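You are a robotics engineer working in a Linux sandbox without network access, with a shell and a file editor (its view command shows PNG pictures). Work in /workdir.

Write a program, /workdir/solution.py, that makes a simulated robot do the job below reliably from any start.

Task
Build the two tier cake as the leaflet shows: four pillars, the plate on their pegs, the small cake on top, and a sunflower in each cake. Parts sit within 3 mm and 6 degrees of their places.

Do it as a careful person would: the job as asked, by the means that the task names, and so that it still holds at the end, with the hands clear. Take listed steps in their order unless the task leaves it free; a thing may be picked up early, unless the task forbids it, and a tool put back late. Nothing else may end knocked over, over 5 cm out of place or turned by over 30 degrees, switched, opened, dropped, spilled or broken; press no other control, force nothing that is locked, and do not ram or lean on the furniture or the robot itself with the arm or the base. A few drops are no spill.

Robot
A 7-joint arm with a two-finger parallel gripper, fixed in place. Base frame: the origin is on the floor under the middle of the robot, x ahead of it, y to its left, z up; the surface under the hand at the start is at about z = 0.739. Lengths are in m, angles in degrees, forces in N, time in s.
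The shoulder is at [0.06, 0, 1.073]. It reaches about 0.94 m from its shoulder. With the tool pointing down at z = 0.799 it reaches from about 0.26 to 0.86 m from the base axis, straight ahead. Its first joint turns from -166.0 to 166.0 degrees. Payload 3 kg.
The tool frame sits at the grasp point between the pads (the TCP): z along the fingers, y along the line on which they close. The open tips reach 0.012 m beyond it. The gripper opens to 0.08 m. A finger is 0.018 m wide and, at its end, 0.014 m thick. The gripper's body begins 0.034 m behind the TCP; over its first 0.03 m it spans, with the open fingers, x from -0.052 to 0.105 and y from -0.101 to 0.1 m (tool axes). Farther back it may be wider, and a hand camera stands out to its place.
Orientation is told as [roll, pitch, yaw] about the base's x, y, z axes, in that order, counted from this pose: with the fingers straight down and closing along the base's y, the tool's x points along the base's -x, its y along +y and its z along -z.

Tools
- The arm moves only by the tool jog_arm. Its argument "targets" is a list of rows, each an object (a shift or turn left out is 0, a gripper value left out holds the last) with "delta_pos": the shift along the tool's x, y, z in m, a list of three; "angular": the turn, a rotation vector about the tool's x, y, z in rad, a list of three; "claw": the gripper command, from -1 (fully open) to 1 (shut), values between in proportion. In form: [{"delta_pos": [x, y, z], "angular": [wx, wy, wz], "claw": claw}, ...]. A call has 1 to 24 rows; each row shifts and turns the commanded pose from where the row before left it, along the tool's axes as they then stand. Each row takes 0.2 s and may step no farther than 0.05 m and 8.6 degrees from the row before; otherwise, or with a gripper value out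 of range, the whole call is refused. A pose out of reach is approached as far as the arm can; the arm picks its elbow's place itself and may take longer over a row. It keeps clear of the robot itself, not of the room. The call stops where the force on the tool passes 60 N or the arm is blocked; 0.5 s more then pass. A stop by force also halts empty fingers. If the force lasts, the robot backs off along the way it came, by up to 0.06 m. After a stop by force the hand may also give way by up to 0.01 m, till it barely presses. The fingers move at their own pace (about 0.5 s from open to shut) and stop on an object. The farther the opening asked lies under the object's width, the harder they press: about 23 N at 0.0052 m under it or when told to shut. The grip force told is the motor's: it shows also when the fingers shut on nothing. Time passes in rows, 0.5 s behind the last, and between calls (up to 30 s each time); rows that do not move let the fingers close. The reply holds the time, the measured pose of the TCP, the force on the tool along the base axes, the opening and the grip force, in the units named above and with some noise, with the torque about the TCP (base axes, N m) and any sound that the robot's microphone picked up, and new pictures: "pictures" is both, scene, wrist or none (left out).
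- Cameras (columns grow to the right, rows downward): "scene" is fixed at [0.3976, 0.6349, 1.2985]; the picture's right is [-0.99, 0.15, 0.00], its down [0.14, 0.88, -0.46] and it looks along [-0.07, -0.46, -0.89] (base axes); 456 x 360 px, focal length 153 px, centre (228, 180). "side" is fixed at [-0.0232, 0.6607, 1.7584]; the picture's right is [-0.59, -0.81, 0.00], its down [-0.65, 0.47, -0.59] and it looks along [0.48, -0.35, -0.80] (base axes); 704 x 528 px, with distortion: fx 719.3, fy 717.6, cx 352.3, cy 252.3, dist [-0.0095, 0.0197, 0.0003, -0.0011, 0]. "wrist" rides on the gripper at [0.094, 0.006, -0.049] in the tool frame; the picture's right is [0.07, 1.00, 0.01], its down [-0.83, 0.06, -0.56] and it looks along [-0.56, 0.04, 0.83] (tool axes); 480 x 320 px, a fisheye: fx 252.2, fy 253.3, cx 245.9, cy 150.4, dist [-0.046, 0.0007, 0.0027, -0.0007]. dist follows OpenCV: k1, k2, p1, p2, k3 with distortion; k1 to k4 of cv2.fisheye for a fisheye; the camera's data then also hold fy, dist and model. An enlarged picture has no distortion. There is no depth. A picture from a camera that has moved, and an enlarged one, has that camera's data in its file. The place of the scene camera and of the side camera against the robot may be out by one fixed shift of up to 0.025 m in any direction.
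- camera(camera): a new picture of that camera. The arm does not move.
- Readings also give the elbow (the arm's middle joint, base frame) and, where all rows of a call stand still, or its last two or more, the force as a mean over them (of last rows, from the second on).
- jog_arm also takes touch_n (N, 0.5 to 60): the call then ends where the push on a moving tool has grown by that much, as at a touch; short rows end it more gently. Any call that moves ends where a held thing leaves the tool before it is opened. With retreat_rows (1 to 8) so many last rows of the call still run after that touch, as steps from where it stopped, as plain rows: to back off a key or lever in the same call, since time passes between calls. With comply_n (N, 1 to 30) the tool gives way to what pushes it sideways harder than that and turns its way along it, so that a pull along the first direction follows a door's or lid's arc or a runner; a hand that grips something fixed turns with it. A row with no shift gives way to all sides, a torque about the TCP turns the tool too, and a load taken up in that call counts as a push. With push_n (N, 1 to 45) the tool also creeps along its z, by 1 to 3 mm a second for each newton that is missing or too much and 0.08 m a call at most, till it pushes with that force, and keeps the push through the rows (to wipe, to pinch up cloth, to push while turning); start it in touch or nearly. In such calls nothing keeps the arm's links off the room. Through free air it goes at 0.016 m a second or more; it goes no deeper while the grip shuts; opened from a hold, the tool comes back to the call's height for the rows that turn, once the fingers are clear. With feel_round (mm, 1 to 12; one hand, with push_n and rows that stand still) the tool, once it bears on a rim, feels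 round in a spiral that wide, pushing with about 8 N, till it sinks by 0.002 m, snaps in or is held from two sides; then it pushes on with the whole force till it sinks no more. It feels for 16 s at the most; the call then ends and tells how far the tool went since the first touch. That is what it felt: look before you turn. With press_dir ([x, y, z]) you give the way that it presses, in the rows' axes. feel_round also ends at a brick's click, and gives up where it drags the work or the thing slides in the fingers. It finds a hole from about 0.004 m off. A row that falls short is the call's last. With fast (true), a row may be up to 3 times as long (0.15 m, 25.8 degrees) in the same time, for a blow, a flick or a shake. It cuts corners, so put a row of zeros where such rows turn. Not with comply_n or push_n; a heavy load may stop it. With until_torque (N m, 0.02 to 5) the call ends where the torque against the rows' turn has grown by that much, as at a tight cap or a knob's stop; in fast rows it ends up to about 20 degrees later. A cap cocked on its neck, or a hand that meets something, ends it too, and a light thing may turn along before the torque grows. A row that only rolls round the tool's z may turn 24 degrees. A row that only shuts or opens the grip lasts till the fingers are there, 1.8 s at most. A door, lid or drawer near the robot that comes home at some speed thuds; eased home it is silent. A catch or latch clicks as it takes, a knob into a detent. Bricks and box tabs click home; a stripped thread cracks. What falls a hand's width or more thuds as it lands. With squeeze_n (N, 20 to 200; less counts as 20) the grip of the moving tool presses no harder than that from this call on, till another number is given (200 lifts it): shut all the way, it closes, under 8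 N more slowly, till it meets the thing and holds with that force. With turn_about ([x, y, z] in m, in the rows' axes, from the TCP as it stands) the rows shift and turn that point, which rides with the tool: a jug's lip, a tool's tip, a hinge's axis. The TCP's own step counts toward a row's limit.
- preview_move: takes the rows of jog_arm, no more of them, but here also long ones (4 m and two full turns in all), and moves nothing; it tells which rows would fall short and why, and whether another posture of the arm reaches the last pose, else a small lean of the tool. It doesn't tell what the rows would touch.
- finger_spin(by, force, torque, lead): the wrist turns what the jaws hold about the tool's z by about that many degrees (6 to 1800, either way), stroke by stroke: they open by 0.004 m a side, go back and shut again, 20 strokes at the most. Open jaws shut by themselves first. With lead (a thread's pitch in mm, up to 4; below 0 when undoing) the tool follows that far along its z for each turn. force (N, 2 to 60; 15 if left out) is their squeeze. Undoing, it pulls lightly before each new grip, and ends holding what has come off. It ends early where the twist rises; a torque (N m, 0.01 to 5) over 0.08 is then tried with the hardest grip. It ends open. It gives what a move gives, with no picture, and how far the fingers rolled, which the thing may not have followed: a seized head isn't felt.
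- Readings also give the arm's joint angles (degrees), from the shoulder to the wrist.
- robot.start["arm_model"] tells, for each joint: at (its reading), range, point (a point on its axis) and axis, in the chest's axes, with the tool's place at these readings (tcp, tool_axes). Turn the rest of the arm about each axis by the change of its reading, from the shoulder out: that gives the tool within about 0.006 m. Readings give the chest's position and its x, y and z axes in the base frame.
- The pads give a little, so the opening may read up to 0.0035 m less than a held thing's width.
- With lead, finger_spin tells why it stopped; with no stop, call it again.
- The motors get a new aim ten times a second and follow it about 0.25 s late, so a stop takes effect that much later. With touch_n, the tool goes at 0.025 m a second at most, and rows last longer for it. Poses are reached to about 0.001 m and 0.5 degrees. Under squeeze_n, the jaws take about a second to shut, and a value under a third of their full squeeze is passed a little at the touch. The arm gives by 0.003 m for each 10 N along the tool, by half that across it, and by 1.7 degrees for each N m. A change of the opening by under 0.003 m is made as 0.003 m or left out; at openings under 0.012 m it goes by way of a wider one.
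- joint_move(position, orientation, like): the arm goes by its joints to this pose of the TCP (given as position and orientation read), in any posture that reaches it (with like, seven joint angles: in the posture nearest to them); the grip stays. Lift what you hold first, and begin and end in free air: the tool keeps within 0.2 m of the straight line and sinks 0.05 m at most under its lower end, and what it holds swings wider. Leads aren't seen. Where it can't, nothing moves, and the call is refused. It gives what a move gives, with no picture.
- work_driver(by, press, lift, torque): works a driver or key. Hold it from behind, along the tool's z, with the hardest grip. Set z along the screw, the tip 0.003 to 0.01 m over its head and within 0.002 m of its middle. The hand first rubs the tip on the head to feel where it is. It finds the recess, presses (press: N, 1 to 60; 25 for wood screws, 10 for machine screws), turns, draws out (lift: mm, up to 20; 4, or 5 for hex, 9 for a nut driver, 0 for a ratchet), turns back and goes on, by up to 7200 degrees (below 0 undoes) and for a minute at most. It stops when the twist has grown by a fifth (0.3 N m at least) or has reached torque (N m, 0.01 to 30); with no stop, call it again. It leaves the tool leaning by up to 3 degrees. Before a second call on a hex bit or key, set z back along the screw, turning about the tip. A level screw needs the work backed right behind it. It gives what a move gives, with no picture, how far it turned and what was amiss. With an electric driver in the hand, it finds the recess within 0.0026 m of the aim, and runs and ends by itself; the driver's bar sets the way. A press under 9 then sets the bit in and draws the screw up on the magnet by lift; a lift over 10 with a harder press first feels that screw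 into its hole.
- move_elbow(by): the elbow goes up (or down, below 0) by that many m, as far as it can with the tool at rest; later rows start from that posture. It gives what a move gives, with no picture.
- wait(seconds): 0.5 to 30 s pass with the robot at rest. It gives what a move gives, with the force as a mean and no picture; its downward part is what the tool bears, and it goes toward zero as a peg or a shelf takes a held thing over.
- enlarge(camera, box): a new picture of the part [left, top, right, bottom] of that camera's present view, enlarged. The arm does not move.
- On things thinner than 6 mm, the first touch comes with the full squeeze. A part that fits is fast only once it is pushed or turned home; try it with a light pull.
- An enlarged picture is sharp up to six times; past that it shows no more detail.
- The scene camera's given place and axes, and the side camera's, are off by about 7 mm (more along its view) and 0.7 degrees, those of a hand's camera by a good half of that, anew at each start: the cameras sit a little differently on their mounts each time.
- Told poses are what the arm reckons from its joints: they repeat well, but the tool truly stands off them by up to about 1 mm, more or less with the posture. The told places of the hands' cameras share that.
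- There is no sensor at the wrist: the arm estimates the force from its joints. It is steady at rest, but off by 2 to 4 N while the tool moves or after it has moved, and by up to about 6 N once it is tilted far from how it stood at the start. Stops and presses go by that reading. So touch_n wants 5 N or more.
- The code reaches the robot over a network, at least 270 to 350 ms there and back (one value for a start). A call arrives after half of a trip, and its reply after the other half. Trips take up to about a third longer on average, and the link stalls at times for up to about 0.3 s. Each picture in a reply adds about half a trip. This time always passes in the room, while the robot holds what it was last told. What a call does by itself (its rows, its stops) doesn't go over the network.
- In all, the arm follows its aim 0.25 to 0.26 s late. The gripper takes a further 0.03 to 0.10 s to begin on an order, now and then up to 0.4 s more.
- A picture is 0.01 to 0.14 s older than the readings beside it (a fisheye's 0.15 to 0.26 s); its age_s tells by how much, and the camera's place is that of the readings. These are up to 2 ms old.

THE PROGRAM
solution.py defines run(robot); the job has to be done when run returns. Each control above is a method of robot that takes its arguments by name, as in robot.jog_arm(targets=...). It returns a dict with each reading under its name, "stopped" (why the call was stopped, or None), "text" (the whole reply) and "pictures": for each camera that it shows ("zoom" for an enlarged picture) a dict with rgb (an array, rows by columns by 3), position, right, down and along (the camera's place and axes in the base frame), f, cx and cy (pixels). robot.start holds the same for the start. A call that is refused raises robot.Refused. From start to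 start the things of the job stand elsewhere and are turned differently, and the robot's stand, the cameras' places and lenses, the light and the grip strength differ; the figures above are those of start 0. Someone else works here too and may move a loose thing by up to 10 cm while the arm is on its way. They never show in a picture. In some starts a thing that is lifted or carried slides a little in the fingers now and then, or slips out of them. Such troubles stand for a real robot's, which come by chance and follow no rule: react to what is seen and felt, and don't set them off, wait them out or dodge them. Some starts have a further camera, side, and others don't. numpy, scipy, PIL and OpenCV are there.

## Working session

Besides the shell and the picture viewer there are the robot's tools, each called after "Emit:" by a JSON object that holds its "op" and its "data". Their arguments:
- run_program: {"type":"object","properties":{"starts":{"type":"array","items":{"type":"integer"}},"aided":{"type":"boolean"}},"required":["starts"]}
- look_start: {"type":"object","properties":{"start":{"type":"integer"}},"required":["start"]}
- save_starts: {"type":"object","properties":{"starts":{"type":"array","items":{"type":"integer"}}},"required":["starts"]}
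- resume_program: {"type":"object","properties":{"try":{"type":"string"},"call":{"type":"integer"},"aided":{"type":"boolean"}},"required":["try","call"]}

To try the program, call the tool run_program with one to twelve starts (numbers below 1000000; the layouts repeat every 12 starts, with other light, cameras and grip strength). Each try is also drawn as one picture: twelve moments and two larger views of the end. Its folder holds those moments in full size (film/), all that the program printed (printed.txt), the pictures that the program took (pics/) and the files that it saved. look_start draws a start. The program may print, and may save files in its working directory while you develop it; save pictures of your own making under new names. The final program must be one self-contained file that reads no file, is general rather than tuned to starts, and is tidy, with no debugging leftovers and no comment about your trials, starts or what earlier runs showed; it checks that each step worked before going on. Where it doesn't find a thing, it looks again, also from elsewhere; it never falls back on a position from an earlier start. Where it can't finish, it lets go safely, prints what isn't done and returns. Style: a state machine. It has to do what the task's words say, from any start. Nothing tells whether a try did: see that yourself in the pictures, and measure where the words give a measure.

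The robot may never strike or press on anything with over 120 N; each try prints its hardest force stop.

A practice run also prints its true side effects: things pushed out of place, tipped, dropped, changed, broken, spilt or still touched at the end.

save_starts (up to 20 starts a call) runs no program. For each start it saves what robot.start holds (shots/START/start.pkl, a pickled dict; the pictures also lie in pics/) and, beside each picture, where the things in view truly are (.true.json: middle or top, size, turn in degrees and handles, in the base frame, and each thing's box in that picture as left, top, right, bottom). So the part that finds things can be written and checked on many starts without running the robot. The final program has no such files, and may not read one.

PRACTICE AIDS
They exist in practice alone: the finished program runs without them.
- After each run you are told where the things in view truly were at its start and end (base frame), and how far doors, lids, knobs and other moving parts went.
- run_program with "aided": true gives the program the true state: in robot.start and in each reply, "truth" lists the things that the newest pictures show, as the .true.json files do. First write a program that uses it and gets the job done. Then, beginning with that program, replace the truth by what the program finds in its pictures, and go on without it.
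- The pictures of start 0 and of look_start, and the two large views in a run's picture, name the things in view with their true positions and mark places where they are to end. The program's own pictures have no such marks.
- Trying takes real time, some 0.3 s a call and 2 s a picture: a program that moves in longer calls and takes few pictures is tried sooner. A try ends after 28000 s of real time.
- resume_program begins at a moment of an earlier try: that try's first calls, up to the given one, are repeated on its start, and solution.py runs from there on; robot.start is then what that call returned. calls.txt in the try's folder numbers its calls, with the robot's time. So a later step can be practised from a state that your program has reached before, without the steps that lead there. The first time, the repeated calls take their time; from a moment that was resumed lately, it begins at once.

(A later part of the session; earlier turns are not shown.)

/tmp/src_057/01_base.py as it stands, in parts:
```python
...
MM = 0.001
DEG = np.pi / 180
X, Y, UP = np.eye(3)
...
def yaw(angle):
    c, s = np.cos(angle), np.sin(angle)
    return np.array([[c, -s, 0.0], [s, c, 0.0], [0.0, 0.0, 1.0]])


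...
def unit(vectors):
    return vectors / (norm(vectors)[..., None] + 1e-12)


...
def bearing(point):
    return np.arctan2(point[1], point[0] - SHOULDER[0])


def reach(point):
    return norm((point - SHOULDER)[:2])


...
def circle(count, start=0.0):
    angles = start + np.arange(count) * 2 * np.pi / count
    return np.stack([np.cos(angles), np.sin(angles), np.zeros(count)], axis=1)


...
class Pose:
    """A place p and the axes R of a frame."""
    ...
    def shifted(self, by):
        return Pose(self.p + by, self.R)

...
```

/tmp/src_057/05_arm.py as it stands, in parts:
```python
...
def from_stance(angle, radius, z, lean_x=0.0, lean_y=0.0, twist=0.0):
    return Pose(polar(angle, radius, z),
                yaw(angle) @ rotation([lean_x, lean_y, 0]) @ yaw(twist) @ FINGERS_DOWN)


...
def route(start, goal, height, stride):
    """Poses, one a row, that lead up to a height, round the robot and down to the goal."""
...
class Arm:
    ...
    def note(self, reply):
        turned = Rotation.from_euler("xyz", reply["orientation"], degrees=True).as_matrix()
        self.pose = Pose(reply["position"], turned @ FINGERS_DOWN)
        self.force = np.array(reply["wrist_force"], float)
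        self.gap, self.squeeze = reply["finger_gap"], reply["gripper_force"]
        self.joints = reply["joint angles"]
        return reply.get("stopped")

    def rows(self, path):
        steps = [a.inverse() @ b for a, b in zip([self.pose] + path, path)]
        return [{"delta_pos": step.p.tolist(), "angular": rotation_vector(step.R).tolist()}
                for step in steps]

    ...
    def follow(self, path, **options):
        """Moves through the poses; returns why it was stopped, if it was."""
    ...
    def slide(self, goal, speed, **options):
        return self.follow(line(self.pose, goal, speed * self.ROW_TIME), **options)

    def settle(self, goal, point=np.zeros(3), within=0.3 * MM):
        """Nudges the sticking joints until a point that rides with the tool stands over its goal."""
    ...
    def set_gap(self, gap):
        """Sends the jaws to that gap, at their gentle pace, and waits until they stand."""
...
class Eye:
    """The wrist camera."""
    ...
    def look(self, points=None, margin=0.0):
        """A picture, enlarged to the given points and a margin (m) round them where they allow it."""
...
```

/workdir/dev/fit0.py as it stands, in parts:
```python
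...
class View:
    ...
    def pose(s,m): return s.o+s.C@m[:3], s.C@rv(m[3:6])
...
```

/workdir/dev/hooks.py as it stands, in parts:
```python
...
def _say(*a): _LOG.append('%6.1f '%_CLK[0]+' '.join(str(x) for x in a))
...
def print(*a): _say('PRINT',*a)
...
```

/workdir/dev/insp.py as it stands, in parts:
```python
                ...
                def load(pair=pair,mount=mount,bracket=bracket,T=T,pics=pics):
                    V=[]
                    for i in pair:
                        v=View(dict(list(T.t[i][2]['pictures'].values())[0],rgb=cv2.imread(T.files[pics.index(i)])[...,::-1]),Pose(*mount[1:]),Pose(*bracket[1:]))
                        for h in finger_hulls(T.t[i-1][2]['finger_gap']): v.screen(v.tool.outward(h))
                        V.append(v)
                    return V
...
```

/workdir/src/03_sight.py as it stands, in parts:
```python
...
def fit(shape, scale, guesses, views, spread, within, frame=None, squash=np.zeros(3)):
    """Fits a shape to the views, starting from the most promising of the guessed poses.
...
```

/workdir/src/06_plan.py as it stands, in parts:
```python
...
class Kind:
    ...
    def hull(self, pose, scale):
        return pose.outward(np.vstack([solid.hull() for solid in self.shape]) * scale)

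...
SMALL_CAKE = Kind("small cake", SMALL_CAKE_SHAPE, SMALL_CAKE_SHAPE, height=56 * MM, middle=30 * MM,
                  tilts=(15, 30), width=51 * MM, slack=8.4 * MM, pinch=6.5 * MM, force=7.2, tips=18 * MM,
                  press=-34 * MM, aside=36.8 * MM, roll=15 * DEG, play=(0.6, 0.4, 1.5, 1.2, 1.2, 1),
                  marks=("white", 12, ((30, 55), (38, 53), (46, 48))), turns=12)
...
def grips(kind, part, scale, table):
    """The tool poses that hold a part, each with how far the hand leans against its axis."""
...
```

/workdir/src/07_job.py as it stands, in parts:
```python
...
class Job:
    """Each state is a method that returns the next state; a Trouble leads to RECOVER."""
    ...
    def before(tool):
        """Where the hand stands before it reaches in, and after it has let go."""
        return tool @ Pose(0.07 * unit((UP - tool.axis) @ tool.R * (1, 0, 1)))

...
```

```bash
cd /workdir && cat > tools/haz.py <<'E'
import pickle,glob,sys,re,numpy as np
ev=[];risk=[]
for D in sorted(glob.glob('/workdir/runs/0[2-6]*')):
    try: T=pickle.load(open(D+'/tape.pkl','rb'))
    except Exception: continue
    tgt=None;prev=None;last=-9;pf=0;pt=0
    for i,(nm,k,r) in enumerate(T):
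        if nm=='jog_arm' and 'claw' in k['targets'][0]:
            new=(1-k['targets'][0]['claw'])*40
            closing = prev is not None and new<prev
            tgt=new;t0=pt;sq=k.get('squeeze_n');i0=i
        if isinstance(r,dict) and 'finger_gap' in r:
            g=r['finger_gap']*1e3;f=r['gripper_force']
            if tgt and closing and 36<tgt<50 and (pf>2 or f>2):
                spike=g<tgt-1.2
                if spike and i>last+2: ev.append((D[-12:],i,i-i0,nm,sq,round(tgt,1),round(prev-tgt,1),pf,round(g-tgt,1),f,round(r['clock']-t0,1),(r['stopped'] or '')[18:32]))
                if spike: last=i
                elif pf>2 and f>2: risk.append((r['clock']-pt,g-tgt,f,tgt,r['clock']-t0))
            prev=g;pt=r['clock'];pf=f
for e in ev: print(*e)
R=np.array(risk)
print(np.histogram(R[:,1],np.arange(-1,4,.5),weights=R[:,0])[0].round())
print(np.histogram(R[:,3],np.arange(36,51,1),weights=R[:,0])[0].round())
E
python tools/haz.py
```

```text
s/024_start2 167 0 jog_arm None 46.9 1.7 0.5 -5.0 29.7 1.3 the held thing
s/024_start9 126 0 jog_arm None 46.6 2.5 2.0 -4.8 29.4 1.3 the held thing
s/024_start9 149 0 jog_arm None 46.6 3.4 0.1 -1.2 5.9 1.4 
s/026_start0 32 1 wait None 49.5 5.0 2.2 -2.3 16.6 3.9 
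s/026_start0 35 4 wait None 49.5 0.6 0.7 -1.4 18.5 7.3 
s/026_start0 72 0 jog_arm None 49.9 12.1 0.0 -3.4 14.4 2.9 the held thing
s/026_start0 115 1 wait None 46.3 0.6 3.7 -2.0 2.2 3.4 
s/026_start0 133 0 jog_arm None 48.6 11.5 0.0 -2.7 15.5 1.9 the held thing
s/026_start1 52 0 jog_arm None 46.0 11.4 0.0 -2.8 32.1 1.8 the held thing
s/026_start3 11 0 jog_arm None 46.2 3.2 2.8 -4.9 25.9 1.5 the held thing
s/026_start4 9 1 wait None 47.7 1.0 4.5 -2.8 14.1 3.0 
s/026_start4 70 0 jog_arm None 47.3 11.1 0.1 -2.2 15.6 2.5 the held thing
s/026_start4 111 0 jog_arm None 46.8 12.1 0.0 -2.4 14.8 1.4 the held thing
s/026_start4 132 0 jog_arm None 46.0 11.1 0.1 -2.5 15.2 1.6 the held thing
s/026_start6 52 1 wait None 46.9 -1.0 5.3 -1.3 3.4 3.1 
s/026_start7 32 0 jog_arm None 46.9 3.2 0.0 -2.5 6.4 1.6 the held thing
s/026_start7 102 1 wait None 44.7 -1.2 5.9 -1.5 4.0 2.8 
s/026_start7 106 5 wait None 44.7 -1.2 4.6 -1.5 3.9 26.9 
s/026_start7 109 8 jog_arm None 44.7 -1.5 3.9 -1.5 3.9 31.6 
s/026_start7 121 0 jog_arm None 46.9 3.2 0.0 -5.5 26.6 1.4 the held thing
/032_start61 363 0 jog_arm None 47.1 11.4 0.0 -5.5 23.5 1.7 the held thing
/032_start63 365 0 jog_arm None 48.7 10.9 0.0 -3.6 28.9 2.1 the held thing
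/032_start65 621 1 wait None 47.9 10.0 0.3 -3.9 18.9 3.3 
/035_start63 53 0 jog_arm None 48.7 2.6 5.5 -1.2 4.9 2.0 the held thing
/035_start63 107 0 jog_arm None 48.7 11.4 0.9 -4.0 24.3 2.9 the held thing
/035_start63 146 0 jog_arm None 48.7 3.4 1.3 -4.5 24.0 1.9 the held thing
/035_start63 186 0 jog_arm None 47.2 3.4 1.9 -3.0 30.2 1.8 the held thing
/037_start61 360 2 wait None 45.7 0.2 4.6 -3.4 34.7 4.7 
/037_start78 361 0 jog_arm None 46.6 13.0 0.0 -5.4 25.3 1.5 the held thing
/037_start78 374 3 wait None 43.2 0.2 16.6 -2.0 44.9 5.3 
/037_start80 513 0 jog_arm None 43.3 6.1 1.4 -5.8 24.5 1.3 the held thing
/039_start78 116 0 jog_arm 200 44.8 14.0 0.1 -1.7 11.2 1.4 the held thing
/039_start78 140 0 jog_arm 200 44.8 14.0 0.1 -4.5 30.0 1.8 the held thing
/039_start78 212 0 jog_arm 200 44.8 14.8 0.1 -1.4 7.4 1.5 the held thing
/050_start89 524 1 wait 20 42.4 0.9 10.1 -4.4 22.8 3.1 
/050_start89 527 4 wait 20 42.4 0.5 2.1 -3.6 27.1 7.3 
/050_start89 601 0 jog_arm 20 48.1 11.2 0.2 -5.2 19.7 1.8 the held thing
/050_start89 804 8 jog_arm 20 36.9 0.7 11.5 -1.9 33.2 14.3 the held thing
/050_start92 364 1 wait 20 47.6 0.7 4.8 -3.1 21.4 3.5 
056_start102 365 1 wait 20 44.4 0.7 4.8 -3.3 20.4 3.7 
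056_start109 379 19 jog_arm 20 43.4 0.5 6.0 -2.1 3.8 31.6 the held thing
057_start112 385 2 wait 20 40.1 0.7 10.0 -2.0 44.3 4.0 
057_start114 439 3 jog_arm 20 44.4 1.2 8.5 -1.6 0.1 7.2 the held thing
057_start121 531 0 jog_arm 20 43.5 14.6 0.1 -2.2 34.7 2.5 the held thing
057_start121 618 0 jog_arm 20 43.5 15.0 0.0 -2.2 33.5 2.6 the held thing
057_start123 382 17 jog_arm 20 41.8 0.9 6.7 -2.7 25.8 31.0 the held thing
059_start124 365 1 wait 20 43.4 1.8 13.6 -1.8 32.3 3.3 
059_start124 375 6 jog_arm 20 40.2 1.1 7.8 -2.0 31.7 12.8  the held thin
061_start121 155 2 wait 20 43.3 0.8 8.2 -2.6 31.5 5.1 
061_start124 8 1 wait 20 43.3 2.8 16.8 -3.3 26.5 3.7 
061_start124 40 1 wait 20 43.3 1.8 16.1 -2.5 5.0 3.9 
061_start129 151 7 jog_arm 20 42.9 0.7 6.1 -2.9 22.6 10.3 the held thing
[   7.  385. 1324. 1377. 1308.  525.  305.  102.  112.]
[  8. 102.  45. 133. 840. 604. 598. 962. 671. 661. 601. 226.  86.  25.]
```

```bash
cd /workdir && cat > dev/d21.py <<'E'

def _cake(rec):
    for e in rec.tape[::-1]:
        for t in e[2].get('truth') or []:
            if t['name'].startswith('red'): return t
class _Exp:
    def __init__(s,rec): s.rec=rec; s.arm=Arm(rec)
    def cake(s):
        s.rec.camera(camera='wrist'); return _cake(s.rec)
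    def run(s):
        a=s.arm; t=_cake(s.rec); S=t['size'][0]/.1455; z0=t['foot_top_z'][0]; w=51*MM*S; Z={"delta_pos":[0,0,0]}
        for n in range(6):
            t=s.cake(); part=Pose((*t['centre'][:2],z0),yaw(bearing(t['centre'])))
            G=[g for g,_ in grips(SMALL_CAKE,part,S,0)]
            want=yaw(bearing(t['centre'])+(60,105,150,-60,-105,-150)[n]*DEG)@X
            g=min([g for g in G if unit((g.p-part.p)*(1,1,0))@want>.995],key=strain)
            a.set_gap(w+9*MM); a.follow(route(a.pose,Job.before(g),1.0 if n==0 else 0,.045)); st=a.slide(g,.02,touch_n=9); a.settle(g,within=.7*MM)
            for pinch in (4,5.5,7,8.5,10,11.5):
                tg=w-pinch*MM; o=[]; t0=_CLK[0]
                for k in range(4):
                    r=s.rec.jog_arm(targets=[{"claw":float(1-tg/.04)}]+[Z]*23 if k==0 else [Z]*24,squeeze_n=20); a.note(r)
                    o.append('%.1f/%.0f%s'%((a.gap-tg)/MM,a.squeeze,'!%.1f'%(_CLK[0]-t0) if r['stopped'] else ''))
                _say('EXP',pinch,*o)
                a.set_gap(w+9*MM)
            a.slide(Job.before(g),.04)
_START=_Exp
E
./mk dev/d21.py
```

```text
(no output)
```

Emit:
{"op": "run_program", "data": {"starts": [124,121,127,126], "aided": true}}

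```text
start 124: the program ran to its end; ended at 923 s after 256 calls; force stops 0; side effects: none; picture: runs/062_start124/film.png
truly, at the start (base frame, m): large lemon ring cake middle [0.342, 0.462, 0.779], turned -9.0 degrees; white cake pillar middle [0.063, 0.554, 0.786], turned -100.0 degrees; white cake pillar middle [0.102, 0.587, 0.786], turned -93.0 degrees; white cake pillar middle [0.142, 0.62, 0.786], turned -42.0 degrees; white cake pillar middle [0.181, 0.653, 0.786], turned 56.0 degrees; sunflower pick middle [-0.078, 0.668, 0.757], turned 119.0 degrees; white separator plate middle [0.629, 0.292, 0.75], turned -54.0 degrees; red velvet top tier middle [0.505, 0.143, 0.788], turned -23.0 degrees; sunflower pick middle [0.095, 0.822, 0.757], turned 95.0 degrees; round riser middle [0.51, 0.135, 0.747], turned -48.0 degrees
truly, at the end (base frame, m): large lemon ring cake middle [0.342, 0.462, 0.779], turned -9.0 degrees; white cake pillar middle [0.063, 0.554, 0.786], turned -100.0 degrees; white cake pillar middle [0.102, 0.587, 0.786], turned -93.0 degrees; white cake pillar middle [0.142, 0.62, 0.786], turned -42.0 degrees; white cake pillar middle [0.181, 0.653, 0.786], turned 56.0 degrees; sunflower pick middle [-0.078, 0.668, 0.757], turned 119.0 degrees; white separator plate middle [0.629, 0.292, 0.75], turned -54.0 degrees; red velvet top tier middle [0.503, 0.126, 0.789], turned -75.0 degrees; sunflower pick middle [0.095, 0.822, 0.757], turned 95.0 degrees; round riser middle [0.512, 0.121, 0.747], turned -48.0 degrees

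start 121: the program ran to its end; ended at 1025 s after 254 calls; force stops 0; side effects: tc upper on the floor; tc upper broken; picture: runs/062_start121/film.png
truly, at the start (base frame, m): large lemon ring cake middle [0.258, 0.486, 0.792], turned -120.0 degrees; white cake pillar middle [0.016, 0.559, 0.799], turned 161.0 degrees; white cake pillar middle [0.043, 0.603, 0.799], turned -120.0 degrees; white cake pillar middle [0.071, 0.647, 0.799], turned 130.0 degrees; white cake pillar middle [0.098, 0.691, 0.799], turned 61.0 degrees; sunflower pick middle [-0.081, 0.785, 0.771], turned 35.0 degrees; white separator plate middle [0.593, 0.377, 0.764], turned -36.0 degrees; red velvet top tier middle [0.416, 0.163, 0.801], turned 147.0 degrees; sunflower pick middle [0.218, 0.854, 0.771], turned 47.0 degrees; pillar block middle [0.057, 0.625, 0.764], turned -32.0 degrees
truly, at the end (base frame, m): large lemon ring cake middle [0.258, 0.486, 0.792], turned -120.0 degrees; white cake pillar middle [0.016, 0.559, 0.799], turned 161.0 degrees; white cake pillar middle [0.043, 0.603, 0.799], turned -120.0 degrees; white cake pillar middle [0.071, 0.647, 0.799], turned 130.0 degrees; white cake pillar middle [0.098, 0.691, 0.799], turned 61.0 degrees; sunflower pick middle [-0.081, 0.785, 0.771], turned 35.0 degrees; white separator plate middle [0.593, 0.377, 0.764], turned -36.0 degrees; red velvet top tier middle [0.318, -0.442, 0.033], turned -78.0 degrees; sunflower pick middle [0.218, 0.854, 0.771], turned 47.0 degrees

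start 127: the program ran to its end; ended at 1015 s after 254 calls; force stops 0; side effects: none; picture: runs/062_start127/film.png
truly, at the start (base frame, m): large lemon ring cake middle [0.566, -0.349, 0.788], turned -128.0 degrees; white cake pillar middle [0.647, -0.092, 0.795], turned -64.0 degrees; white cake pillar middle [0.686, -0.131, 0.795], turned 144.0 degrees; white cake pillar middle [0.725, -0.169, 0.795], turned 120.0 degrees; white cake pillar middle [0.764, -0.208, 0.795], turned 52.0 degrees; sunflower pick middle [0.812, 0.024, 0.765], turned 153.0 degrees; white separator plate middle [0.37, -0.57, 0.758], turned -139.0 degrees; red velvet top tier middle [0.23, -0.453, 0.796], turned -80.0 degrees; sunflower pick middle [0.942, -0.121, 0.765], turned 17.0 degrees
truly, at the end (base frame, m): large lemon ring cake middle [0.566, -0.349, 0.788], turned -128.0 degrees; white cake pillar middle [0.647, -0.092, 0.795], turned -64.0 degrees; white cake pillar middle [0.686, -0.131, 0.795], turned 144.0 degrees; white cake pillar middle [0.725, -0.169, 0.795], turned 120.0 degrees; white cake pillar middle [0.764, -0.208, 0.795], turned 52.0 degrees; sunflower pick middle [0.812, 0.024, 0.765], turned 153.0 degrees; white separator plate middle [0.37, -0.57, 0.758], turned -139.0 degrees; red velvet top tier middle [0.223, -0.456, 0.796], turned -77.0 degrees; sunflower pick middle [0.942, -0.121, 0.765], turned 17.0 degrees; round riser middle [0.218, -0.472, 0.752], turned -95.0 degrees

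start 126: the program ran to its end; ended at 1008 s after 253 calls; force stops 0; side effects: none; picture: runs/062_start126/film.png
truly, at the start (base frame, m): large lemon ring cake middle [0.436, 0.236, 0.782], turned -172.0 degrees; white cake pillar middle [0.415, 0.485, 0.789], turned -175.0 degrees; white cake pillar middle [0.467, 0.491, 0.789], turned 3.0 degrees; white cake pillar middle [0.519, 0.497, 0.789], turned 46.0 degrees; white cake pillar middle [0.571, 0.502, 0.789], turned 15.0 degrees; sunflower pick middle [0.4, 0.672, 0.76], turned 160.0 degrees; white separator plate middle [0.549, -0.029, 0.753], turned 33.0 degrees; red velvet top tier middle [0.396, -0.114, 0.792], turned 161.0 degrees; sunflower pick middle [0.598, 0.663, 0.754], turned -123.0 degrees; pillar block middle [0.493, 0.494, 0.753], turned -84.0 degrees
truly, at the end (base frame, m): large lemon ring cake middle [0.436, 0.236, 0.782], turned -172.0 degrees; white cake pillar middle [0.415, 0.485, 0.789], turned -175.0 degrees; white cake pillar middle [0.467, 0.491, 0.789], turned 3.0 degrees; white cake pillar middle [0.519, 0.497, 0.789], turned 46.0 degrees; white cake pillar middle [0.571, 0.502, 0.789], turned 15.0 degrees; sunflower pick middle [0.4, 0.672, 0.76], turned 160.0 degrees; white separator plate middle [0.549, -0.029, 0.753], turned 33.0 degrees; red velvet top tier middle [0.4, -0.116, 0.792], turned 154.0 degrees; sunflower pick middle [0.598, 0.663, 0.754], turned -123.0 degrees; round riser middle [0.382, -0.126, 0.749], turned -103.0 degrees
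```

```bash
cd /workdir && for s in 124 121 127 126; do echo $s; grep -h -A6 'CRASH' runs/062_start$s/log.txt | tail -3; grep -h EXP runs/062_start$s/log.txt | awk '{p=$3; s=""; if ($0 ~ /!/) {for(i=4;i<=NF;i++) s=s" "$i} else s=$4" "$NF; a[p]=a[p]" | "s} END{for(k in a) print k, a[k]}' | sort -n; done
```

```text
124
4  |  -4.5/22!2.7 0.3/4 0.2/2 0.2/3 |  0.0/0!2.4 0.0/2 0.0/2 0.0/2 |  -0.4/0!2.3 0.0/1 0.1/2 0.0/2 |  0.3/0!2.3 0.9/3!3.5 -0.4/3 -0.9/2 | 0.3/2 0.3/2 |  0.2/1 0.2/1 0.2/1 0.7/4!23.0
5.5  |  -4.0/24!2.8 0.6/4 0.6/3 0.6/3 |  -4.5/22!2.8 0.3/3 0.2/2 0.3/4 |  0.4/0!3.0 -2.7/28!7.0 1.2/8 1.2/7 |  -2.0/6!2.0 -0.1/1 0.4/4 0.3/3!15.6 |  0.8/5!2.5 0.2/3!7.5 0.2/3!9.9 0.2/2 | 0.4/3 0.3/2
7  |  1.1/12!3.7 -3.8/24!4.7 0.6/3 0.8/4 |  0.2/0!3.2 -2.2/30 0.6/3 0.6/3 | 2.1/14 1.4/11 |  -0.3/0!2.3 0.1/3!6.8 0.1/3 0.1/2 |  -0.8/34!3.4 1.9/13 1.9/14 1.9/14 |  -6.4/14!2.6 2.1/13 1.8/12 1.9/12
8.5  | 1.0/5 0.8/4 |  5.2/14!3.6 0.2/1!5.9 0.7/4 0.6/3 | 2.0/13 2.0/14 |  3.6/16!2.8 0.8/5!4.3 0.4/4 0.4/4 | 2.5/16 1.3/11 |  0.3/4!2.8 2.3/14 2.1/13 2.1/13
10  | 1.2/6 1.2/6 |  0.4/5 0.2/0!6.9 0.8/4 0.9/4 | 2.8/17 2.8/17 |  4.9/14!3.3 1.0/5!5.9 0.6/4 0.9/5 |  1.4/8!2.8 1.4/11 1.3/11 1.2/10 |  2.1/16 1.5/14 1.9/15!15.1 1.5/9
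11.5  | 0.8/8 1.1/6 | 0.6/5 0.4/6 | 4.9/19 4.6/18 | 3.2/20 2.7/17 | 1.2/8 1.2/7 |  1.0/9 0.8/8 1.0/4!14.2 0.4/3!15.5
121
4  |  0.0/0!2.9 0.5/3 0.5/3 0.5/3 | 1.4/0 1.4/0 | -0.3/0 -0.3/0 | -0.4/0 -0.4/0 | -0.2/0 -0.2/0 | -0.6/0 -0.6/0
5.5  |  0.2/4!3.0 0.6/5 0.6/5 0.6/5 | -0.5/0 -0.5/0 | -0.7/0 -0.7/0 | -0.7/0 -0.7/0 | -0.7/0 -0.7/0 | -0.4/0 -0.4/0
7  |  -0.2/0!3.5 0.8/4 0.8/4 0.8/4 | -0.4/0 -0.4/0 | -0.2/0 -0.2/0 | -0.3/0 -0.3/0 | -0.2/0 -0.2/0 | 0.1/0 0.1/0
8.5  |  0.4/2!3.8 0.6/4 0.6/4 0.6/4 | 1.1/0 1.1/0 | -1.0/0 -1.0/0 | 1.2/0 1.2/0 | 1.3/0 1.3/0 | -0.7/0 -0.7/0
10  | 0.9/6 0.9/6 | -0.3/0 -0.3/0 | 0.5/0 0.5/0 | -0.2/0 -0.2/0 | -0.5/0 -0.5/0 | -0.3/0 -0.3/0
11.5  | 1.1/10 1.0/10 | 0.2/0 0.2/0 | 0.1/0 0.1/0 | 0.3/0 0.3/0 | 0.1/0 0.1/0 | 0.2/0 0.2/0
127
4  | 0.6/5 0.6/5 |  0.2/6!3.1 0.0/5 0.0/5 0.0/5 | 0.4/6 0.4/5 |  0.0/2!2.5 0.4/6 0.2/5 0.4/5 |  0.0/1!3.6 0.6/5 0.9/6 0.6/4 | 0.6/5 0.9/6
5.5  |  0.4/2!3.3 1.0/6 1.0/6 1.0/6 | 1.0/7 1.0/6 |  -0.3/2!3.7 0.4/6 0.4/6 0.4/6 |  -0.1/2!5.6 0.6/6 0.6/6 0.6/6 | 0.6/8 0.6/8 | 0.4/8 0.4/7
7  | 1.0/12 1.0/12 | 0.8/10 0.8/10 | 1.7/8 1.4/8 | 1.2/8 1.2/8 | 1.0/11 1.0/11 | 1.0/11 0.8/10
8.5  | 1.8/14 1.8/14 | 1.6/14 1.6/13 | 1.8/12 1.6/11 | 1.4/10 1.6/9 | 1.6/14 1.6/14 | 1.2/12 1.2/12
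10  | 3.1/14 3.1/14 | 2.9/14 2.9/13 | 3.1/14 2.0/14 | 1.6/16 1.6/14 | 2.0/16 2.0/17 | 1.8/12 2.0/14
11.5  | 4.6/12 4.8/13 | 3.7/16 3.7/15 | 4.8/13 4.6/12 | 3.5/14 3.5/14 | 4.0/17 4.0/16 | 3.7/14 3.5/13
126
4  |  -0.1/2!2.2 -0.4/2 -0.4/2 -0.4/2 | 0.5/3 0.5/4 | 0.2/2 0.2/2 | 0.7/3 0.7/3 | 0.2/4 0.2/4 | 0.7/3 0.7/2
5.5  |  0.3/3!3.4 0.1/3 0.1/2 0.1/3 | 0.6/4 0.6/4 | 0.3/3 0.3/4 | 0.6/4 0.6/4 | 0.9/5 0.9/5 | 0.6/5 0.3/5
7  |  0.2/4 0.2/4 0.2/3 0.2/4!18.0 | 1.0/5 0.8/5 | 0.8/4 0.8/4 |  1.0/10!4.0 0.8/4 0.8/5 0.8/4 | 1.0/6 1.0/6 | 1.0/6 1.0/6
8.5  | 0.6/5 0.6/4 | 1.2/7 1.2/6 | 0.9/5 0.9/4 | 0.9/4 1.2/5 | 1.7/8 1.7/7 | 1.2/8 1.2/8
10  | 0.8/6 0.8/5 | 1.6/7 1.6/7 | 1.0/7 0.8/7 | 1.0/7 0.8/7 | 2.1/9 2.1/8 | 1.9/10 1.6/8
11.5  | 1.5/8 1.5/8 | 2.0/10 2.0/8 | 1.7/9 1.5/8 | 1.2/8 1.2/8 | 2.3/11 2.3/11 | 2.0/11 2.0/12
```

```bash
cd /workdir && python - <<'E'
import pickle
for r in ('061_start129','062_start124','062_start121','062_start127'):
    T=pickle.load(open(f'runs/{r}/tape.pkl','rb'))
    L=[(i,t) for i,e in enumerate(T) for t in e[2].get('truth') or [] if t['name'].startswith('red')]
    print(r,L[-1])
    print([ (i,t['centre'],t['yaw'],t['tilt']) for i,t in L][-8:])
E
ls runs/061_start129 runs/061_start129/film; cat runs/061_start129/printed.txt | tail
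```

```text
061_start129 (219, {'name': 'red velvet top tier', 'centre': [0.452, -0.276, 0.794], 'size': [0.141, 0.141, 0.055], 'yaw': -62.0, 'tilt': 1, 'foot_top_z': [0.765, 0.823]})
[(212, [0.422, -0.275, 0.856], -61.0, 4), (213, [0.451, -0.275, 0.846], -61.0, 4), (214, [0.451, -0.275, 0.846], -61.0, 4), (215, [0.451, -0.275, 0.846], -61.0, 4), (216, [0.453, -0.275, 0.796], -61.0, 4), (217, [0.451, -0.275, 0.794], -63.0, 1), (218, [0.452, -0.275, 0.794], -63.0, 1), (219, [0.452, -0.276, 0.794], -62.0, 1)]
062_start124 (256, {'name': 'red velvet top tier', 'centre': [0.503, 0.126, 0.789], 'size': [0.142, 0.142, 0.055], 'yaw': -75.0, 'tilt': 1, 'foot_top_z': [0.76, 0.817]})
[(249, [0.504, 0.126, 0.789], -76.0, 1), (250, [0.496, 0.116, 0.788], -79.0, 1), (251, [0.497, 0.116, 0.788], -82.0, 0), (252, [0.495, 0.117, 0.788], -81.0, 1), (253, [0.494, 0.118, 0.789], -78.0, 2), (254, [0.503, 0.126, 0.789], -75.0, 0), (255, [0.503, 0.126, 0.789], -75.0, 1), (256, [0.503, 0.126, 0.789], -75.0, 1)]
062_start121 (254, {'name': 'red velvet top tier', 'centre': [0.318, -0.442, 0.033], 'size': [0.142, 0.142, 0.055], 'yaw': -78.0, 'tilt': 179, 'foot_top_z': [0.004, 0.062]})
[(247, [0.318, -0.442, 0.033], -78.0, 179), (248, [0.318, -0.442, 0.033], -78.0, 179), (249, [0.318, -0.442, 0.033], -78.0, 179), (250, [0.318, -0.442, 0.033], -78.0, 179), (251, [0.318, -0.442, 0.033], -78.0, 179), (252, [0.318, -0.442, 0.033], -78.0, 179), (253, [0.318, -0.442, 0.033], -78.0, 179), (254, [0.318, -0.442, 0.033], -78.0, 179)]
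062_start127 (254, {'name': 'red velvet top tier', 'centre': [0.223, -0.456, 0.796], 'size': [0.152, 0.152, 0.059], 'yaw': -77.0, 'tilt': 0, 'foot_top_z': [0.766, 0.825]})
[(247, [0.225, -0.46, 0.796], -75.0, 0), (248, [0.22, -0.454, 0.796], -75.0, 2), (249, [0.219, -0.454, 0.797], -75.0, 3), (250, [0.219, -0.453, 0.797], -75.0, 3), (251, [0.219, -0.453, 0.797], -75.0, 3), (252, [0.223, -0.456, 0.796], -77.0, 0), (253, [0.223, -0.456, 0.796], -77.0, 0), (254, [0.223, -0.456, 0.796], -77.0, 0)]
runs/061_start129:
calls.txt
film
film.png
log.txt
pics
printed.txt
snap.pkl
solution.py
tape.pkl

runs/061_start129/film:
00_0s.png
01_26s.png
02_44s.png
03_68s.png
04_86s.png
05_110s.png
06_130s.png
07_166s.png
08_198s.png
09_245s.png
10_290s.png
11_349s.png
```

```bash
cd /workdir && grep -v ' true ' runs/062_start121/log.txt | sed -n '8,52p' | sed -E "s/\{'squeeze_n': 20\}//; s/stopped in row ([0-9]+): the held thing left.*/LEFT r\1/; s/ +j-?[0-9]+,-?[0-9]+$//; s/, / /g; s/  +/ /g" | cut -c1-150; grep ' true red' runs/062_start121/log.txt | head -20 | cut -c1-100
```

```text
 32.1 #9 jog_ 24 [0.419 0.1984 0.8017] [-15.0 -0.3 -5.4] F [0.8 -0.1 -0.6] gap 0.0463 2.6
 32.1 EXP 4 0.0/0!2.9 0.5/3 0.5/3 0.5/3
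 33.8 #10 jog_ 3 [0.4191 0.1984 0.8017] [-15.0 -0.3 -5.4] F [0.9 -0.4 -0.8] gap 0.0582 0.7
 35.2 #11 wait 0 {'seconds': 0.5} [0.419 0.1984 0.8017] [-15.0 -0.3 -5.4] F [0.8 -0.1 -0.8] gap 0.0582 0.0
 38.2 #12 jog_ 24 [0.419 0.1988 0.8019] [-15.2 -0.2 -5.3] F [1.8 0.2 0.2] gap 0.0445 3.8 LEFT r9
 43.9 #13 jog_ 24 [0.4191 0.1986 0.8018] [-15.3 -0.2 -5.3] F [2.0 -0.1 0.3] gap 0.0449 5.1
 49.5 #14 jog_ 24 [0.4191 0.1986 0.8018] [-15.2 -0.2 -5.3] F [1.8 -0.2 0.3] gap 0.0449 5.0
 55.2 #15 jog_ 24 [0.4191 0.1986 0.8018] [-15.2 -0.2 -5.3] F [1.8 -0.2 0.2] gap 0.0449 4.8
 55.2 EXP 5.5 0.2/4!3.0 0.6/5 0.6/5 0.6/5
 56.9 #16 jog_ 3 [0.4191 0.1987 0.8018] [-15.2 -0.2 -5.3] F [1.6 -0.2 0.1] gap 0.0589 0.0
 58.3 #17 wait 0 {'seconds': 0.5} [0.4191 0.1986 0.8018] [-15.2 -0.2 -5.3] F [1.5 -0.2 -0.1] gap 0.0589 0.1
 61.8 #18 jog_ 24 [0.4194 0.1993 0.8023] [-15.4 -0.3 -5.2] F [1.3 -0.7 0.2] gap 0.0426 0.5 LEFT r11
 67.4 #19 jog_ 24 [0.4194 0.1993 0.8022] [-15.2 -0.3 -5.2] F [1.6 -0.5 0.1] gap 0.0436 4.4
 73.2 #20 jog_ 24 [0.4194 0.1993 0.8022] [-15.2 -0.3 -5.2] F [1.6 -0.1 0.3] gap 0.0436 4.1
 78.9 #21 jog_ 24 [0.4194 0.1993 0.8022] [-15.2 -0.3 -5.2] F [1.6 -0.3 -0.1] gap 0.0436 3.6
 78.9 EXP 7 -0.2/0!3.5 0.8/4 0.8/4 0.8/4
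 80.4 #22 jog_ 3 [0.4195 0.1993 0.8023] [-15.2 -0.3 -5.2] F [1.1 -0.5 0.1] gap 0.0585 0.0
 81.8 #23 wait 0 {'seconds': 0.5} [0.4194 0.1993 0.8022] [-15.2 -0.3 -5.2] F [1.0 -0.6 0.0] gap 0.0585 0.1
 85.6 #24 jog_ 24 [0.4192 0.1988 0.8026] [-15.7 -0.4 -5.0] F [0.5 1.3 -1.0] gap 0.0417 1.7 LEFT r12
 91.3 #25 jog_ 24 [0.4192 0.1988 0.8025] [-15.4 -0.4 -5.0] F [1.5 0.7 -1.6] gap 0.0419 4.0
 97.0 #26 jog_ 24 [0.4193 0.1989 0.8025] [-15.5 -0.4 -5.0] F [1.1 1.2 -1.6] gap 0.0419 4.1
 102.7 #27 jog_ 24 [0.4192 0.1989 0.8025] [-15.5 -0.4 -5.0] F [1.0 1.1 -1.5] gap 0.0419 4.5
 102.7 EXP 8.5 0.4/2!3.8 0.6/4 0.6/4 0.6/4
 104.4 #28 jog_ 3 [0.4192 0.1989 0.8025] [-15.5 -0.4 -5.0] F [1.3 1.1 -1.7] gap 0.0589 0.0
 105.8 #29 wait 0 {'seconds': 0.5} [0.4192 0.1988 0.8025] [-15.5 -0.4 -5.0] F [1.2 0.9 -1.7] gap 0.0589 0.2
 112.3 #30 jog_ 24 [0.4196 0.1989 0.8024] [-15.5 -0.4 -5.0] F [0.6 0.3 -1.1] gap 0.0407 6.1
 118.0 #31 jog_ 24 [0.4196 0.1989 0.8024] [-15.5 -0.4 -5.0] F [0.5 0.6 -1.4] gap 0.0407 5.8
 123.7 #32 jog_ 24 [0.4196 0.1989 0.8024] [-15.5 -0.4 -5.0] F [0.6 0.8 -1.3] gap 0.0407 6.2
 129.4 #33 jog_ 24 [0.4195 0.1989 0.8023] [-15.5 -0.4 -5.0] F [0.8 0.7 -1.3] gap 0.0407 5.9
 129.4 EXP 10 0.9/6 0.9/6 0.9/6 0.9/6
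 131.1 #34 jog_ 3 [0.4195 0.199 0.8023] [-15.5 -0.4 -5.0] F [0.8 0.8 -0.7] gap 0.0588 0.2
 132.5 #35 wait 0 {'seconds': 0.5} [0.4195 0.1989 0.8023] [-15.5 -0.4 -5.0] F [0.7 0.8 -0.7] gap 0.0588 0.0
 138.7 #36 jog_ 24 [0.419 0.1989 0.8028] [-15.7 -0.4 -5.1] F [1.2 0.6 -1.2] gap 0.0394 10.3
 144.4 #37 jog_ 24 [0.419 0.1988 0.8028] [-15.6 -0.4 -5.1] F [0.9 0.5 -1.1] gap 0.0393 10.8
 150.1 #38 jog_ 24 [0.419 0.1988 0.8028] [-15.6 -0.4 -5.1] F [0.8 0.8 -1.1] gap 0.0393 10.1
 155.8 #39 jog_ 24 [0.419 0.1988 0.8027] [-15.6 -0.4 -5.1] F [0.8 0.8 -1.1] gap 0.0393 10.1
 155.8 EXP 11.5 1.1/10 1.0/11 1.0/10 1.0/10
 157.4 #40 jog_ 3 [0.4191 0.1988 0.8028] [-15.6 -0.4 -5.1] F [1.1 0.5 -1.1] gap 0.0593 0.1
 158.8 #41 wait 0 {'seconds': 0.5} [0.4191 0.1988 0.8028] [-15.6 -0.4 -5.1] F [1.0 0.4 -0.8] gap 0.0593 0.1
 161.5 #42 jog_ 9 [0.4211 0.2164 0.869] [-15.3 -0.1 -5.1] F [1.6 2.0 -0.8] gap 0.0592 0.1 ['heard: thud']
 163.5 #44 jog_ 3 [0.4212 0.2164 0.8689] [-15.3 -0.1 -5.1] F [1.7 2.1 -1.0] gap 0.0592 0.1
 164.9 #45 wait 0 {'seconds': 0.5} [0.4212 0.2164 0.8689] [-15.3 -0.1 -5.1] F [1.8 2.1 -0.9] gap 0.0592 0.0
 168.9 #46 jog_ 16 [0.3388 -0.3015 0.868] [-14.9 0.3 -39.8] F [1.5 0.9 -0.2] gap 0.0592 0.0
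 173.4 #47 jog_ 18 {'touch_n': 9} [0.3288 -0.3163 0.802] [-14.9 0.0 -39.4] F [1.3 0.2 1.4] gap 0.0592 0.0
 179.5 #48 jog_ 24 [0.3287 -0.3162 0.8021] [-14.9 0.0 -39.4] F [1.6 0.1 1.4] gap 0.0472 0.0
  33.8     true red velvet top tier [0.415, 0.16, 0.801] yaw 147.0 tilt 0 [0.773, 0.829]
  38.2     true red velvet top tier [0.415, 0.164, 0.802] yaw 147.0 tilt 1 [0.772, 0.831]
 104.4     true red velvet top tier [0.415, 0.158, 0.801] yaw 158.0 tilt 1 [0.773, 0.83]
 138.7     true red velvet top tier [0.417, 0.164, 0.802] yaw 160.0 tilt 2 [0.771, 0.833]
 161.5     true red velvet top tier [0.249, -0.12, 0.105] yaw -15.0 tilt 78 [0.004, 0.206]
 161.5     true red velvet top tier [0.306, -0.344, 0.081] yaw -18.0 tilt 89 [-0.005, 0.168]
 163.5     true red velvet top tier [0.286, -0.426, 0.045] yaw -71.0 tilt 150 [-0.029, 0.118]
 164.9     true red velvet top tier [0.318, -0.442, 0.033] yaw -78.0 tilt 179 [0.004, 0.062]
```

View /workdir/runs/062_start124/film.png

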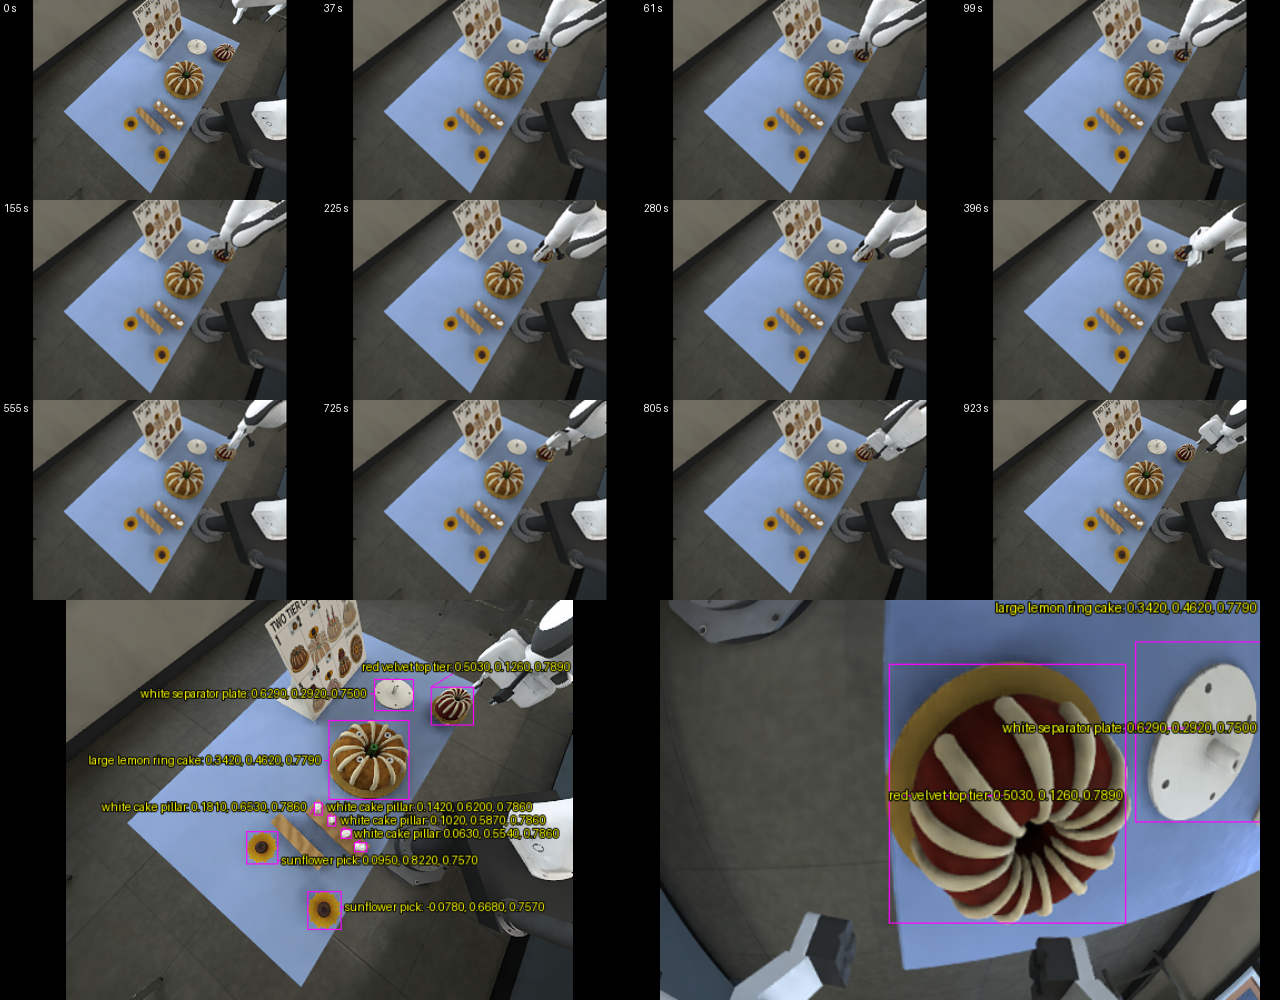

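```bash
cd /workdir && cat > tools/flags.py <<'E'
import pickle,glob,sys,re
for D in sorted(sum((glob.glob('/workdir/runs/'+a) for a in sys.argv[1:]),[])):
    T=pickle.load(open(D+'/tape.pkl','rb')); log=open(D+'/log.txt').read()
    L=[(int(m.group(3)),m.group(1),m.group(2)) for m in re.finditer(r'STATE (\w+) (.*) call (\d+)',log)]
    S=re.search(r' S (\d\.\d+)',log); o=[];tgt=None;prev=80;last=None
    for i,(nm,k,r) in enumerate(T):
        st=[l for l in L if l[0]<i][-1:]
        if not st or not st[0][2].startswith('small') or 'finger_gap' not in r: continue
        g=r['finger_gap']*1e3
        if nm=='jog_arm' and 'claw' in k['targets'][0]:
            new=(1-k['targets'][0]['claw'])*40
            if tgt: o.append(last)
            tgt=new if 30<new<min(prev,52) else None
            o.append('>%.1f'%new if tgt else '|') if (tgt or o and o[-1]!='|') else 0
            t0=r['clock']
        if tgt:
            last='%.1f/%.0f'%(g-tgt,r['gripper_force'])
            if r['stopped'] and 'left' in r['stopped'] or g<tgt-1.2: o.append('!%d(%s)'%(r['clock']-t0,last))
        prev=g
    print(D.split('start')[1],S and S.group(1)[:5],*o)
E
python tools/flags.py '056_*' '057_*' '059_*' | sort -k2 -n
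```

```text
105 0.970 >43.0 1.0/5 >39.8 1.8/8 |
117 0.972 >43.1 !3(2.4/0) -0.6/0 | >43.1 0.7/5 >39.9 0.5/6 |
129 0.972 >43.1 0.9/6 |
112 0.977 >43.3 0.2/4 >40.1 !2(-2.0/44) 0.4/4 |
100 0.978 >43.4 !5(0.1/7) 0.1/7 |
109 0.978 >43.4 !29(-2.1/4) 0.8/0 |
124 0.978 >43.4 !1(-1.8/32) 0.0/5 >40.2 !10(-2.0/32) 0.4/3 |
116 0.980 >43.5 -0.1/6 >40.3 1.3/12 |
104 0.981 >43.6 !29(0.4/0) 0.6/0 |
121 0.981 >43.5 1.0/6 >40.3 !32(-0.3/0) -0.1/0 | >43.5 !0(-2.2/35) !1(-2.4/33) !2(-2.5/33) !4(-2.5/32) !5(-2.5/32) !6(-2.5/32) !8(-2.5/32) 0.1/0 | >43.5 !0(-2.2/34) !1(-2.2/34) !2(-2.2/33) !4(-2.2/33) !5(-2.2/33) !6(-2.2/33) !8(-2.2/33) !11(-4.6/23) 0.1/0 | >43.5 !0(0.3/1) 0.3/0 >40.3 !109(0.1/3) 0.4/5 |
133 0.981 >43.6 0.5/4 >40.4 0.7/5 |
128 0.982 >43.6 0.9/4 >40.4 1.4/9 |
113 0.993 >44.2 0.3/3 >41.0 !29(0.0/45) 0.3/0 |
101 0.994 >44.2 0.2/5 >41.0 0.6/7 |
125 0.994 >44.2 0.9/6 >41.0 1.1/8 |
114 0.997 >44.4 !5(-1.6/0) !6(-1.6/0) !7(-1.6/0) !9(-1.6/0) !10(-1.6/0) -1.6/0 | >44.4 1.8/12 |
102 0.998 >44.4 !1(-3.3/20) 0.7/4 >41.2 1.0/7 |
126 0.998 >44.4 0.4/4 >41.2 0.9/5 |
123 1.009 >45.0 -0.1/1 >41.8 !29(-2.7/26) 1.4/8 |
135 1.010 >45.0 2.6/11 |
111 1.011 >45.1 2.2/7 |
106 1.014 >45.2 3.1/11 |
130 1.014 >45.3 0.7/8 |
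118 1.016 >45.3 !16(-0.0/5) -0.0/5 |
122 1.020 >45.5 1.5/6 >42.3 2.2/13 |
134 1.020 >45.5 0.4/6 >42.3 1.1/10 |
110 1.021 >45.6 0.4/5 >42.4 1.3/8 |
120 1.033 >46.2 0.5/6 |
108 1.035 >46.3 1.2/6 |
131 1.037 >46.4 2.0/10 |
132 1.037 >46.4 1.5/8 |
119 1.038 >46.5 !0(-0.5/3) -0.7/3 >43.3 !9(-0.3/0) -0.3/0 | >46.5 -0.1/3 >43.3 0.3/3 |
107 1.039 >46.5 0.9/4 >43.3 !12(0.4/0) 0.4/0 |
103 1.043 >46.7 1.3/4 |
115 1.045 >46.8 0.6/3 >43.6 1.0/6 |
127 1.046 >46.9 0.8/10 |
```

```bash
cd /workdir && cat > dev/d22.py <<'E'

def _cake(rec):
    for e in rec.tape[::-1]:
        for t in e[2].get('truth') or []:
            if t['name'].startswith('red'): return t
class _Exp:
    def __init__(s,rec): s.rec=rec; s.arm=Arm(rec); s.eye=Eye(rec,s.arm)
    def cake(s):
        s.rec.camera(camera='wrist'); return _cake(s.rec)
    def dent(s,S,z0):
        t=s.cake(); part=Pose((*t['centre'][:2],z0)); v=[]; a=s.arm
        for side in (-1,1):
            a.follow(route(a.pose,from_stance(bearing(part.p)+side*.03/reach(part.p),reach(part.p)+.04,z0+.25),0,.045)); v.append(s.eye.look(SMALL_CAKE.hull(part,S),.01))
        F=max([fit(SMALL_CAKE.shape,S,[part],v,[5,5,5,.5,.5,1],8,None,.22*w) for w in circle(3)],key=lambda f:f.quality)
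        return '%.3f/q%.2f'%(F.sq,F.quality)
    def run(s):
        a=s.arm; t=_cake(s.rec); S=t['size'][0]/.1455; z0=t['foot_top_z'][0]; w=51*MM*S; Z={"delta_pos":[0,0,0]}
        _say('EXP','S%.3f'%S,'dent',s.dent(S,z0))
        for n in range(2):
            t=s.cake(); part=Pose((*t['centre'][:2],z0),yaw(bearing(t['centre'])))
            G=[g for g,_ in grips(SMALL_CAKE,part,S,0)]
            want=yaw(bearing(t['centre'])+(90,-90)[n]*DEG)@X
            g=min([g for g in G if unit((g.p-part.p)*(1,1,0))@want>.995],key=strain)
            a.set_gap(w+8.4*MM); a.follow(route(a.pose,Job.before(g),0,.045)); st=a.slide(g,.02,touch_n=9); a.settle(g,within=.7*MM)
            tg=w-10*MM; o=[]; t0=_CLK[0]
            def note(st): o.append('%.1f/%.0f%s'%((a.gap-tg)/MM,a.squeeze,'!%.1f'%(_CLK[0]-t0) if st else ''))
            note(a.note(s.rec.jog_arm(targets=[{"claw":float(1-tg/.04)}]+[Z]*20,squeeze_n=20))); t2=s.cake()
            note(a.slide(a.pose.shifted(.05*UP),.03)); p=a.pose
            for k in range(5): note(a.note(s.rec.jog_arm(targets=a.rows([p.shifted(.03*np.sin(i*np.pi/6)*X+.03*UP*(1-np.cos(i*np.pi/12))) for i in range(1,25)]))))
            a.slide(p,.03); t4=s.cake()
            a.slide(g,.02,touch_n=9); a.set_gap(w+8.4*MM); a.slide(Job.before(g),.04); t5=s.cake()
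            _say('EXP','stop' if st else '',*o,'tilt',t4['tilt'],'dz %.0f'%((t4['centre'][2]-t2['centre'][2])*1e3),'end',(np.array(t5['centre'])-t['centre'])*1e3,'dent',s.dent(S,z0))
_START=_Exp
E
./mk dev/d22.py
```

```text
(no output)
```

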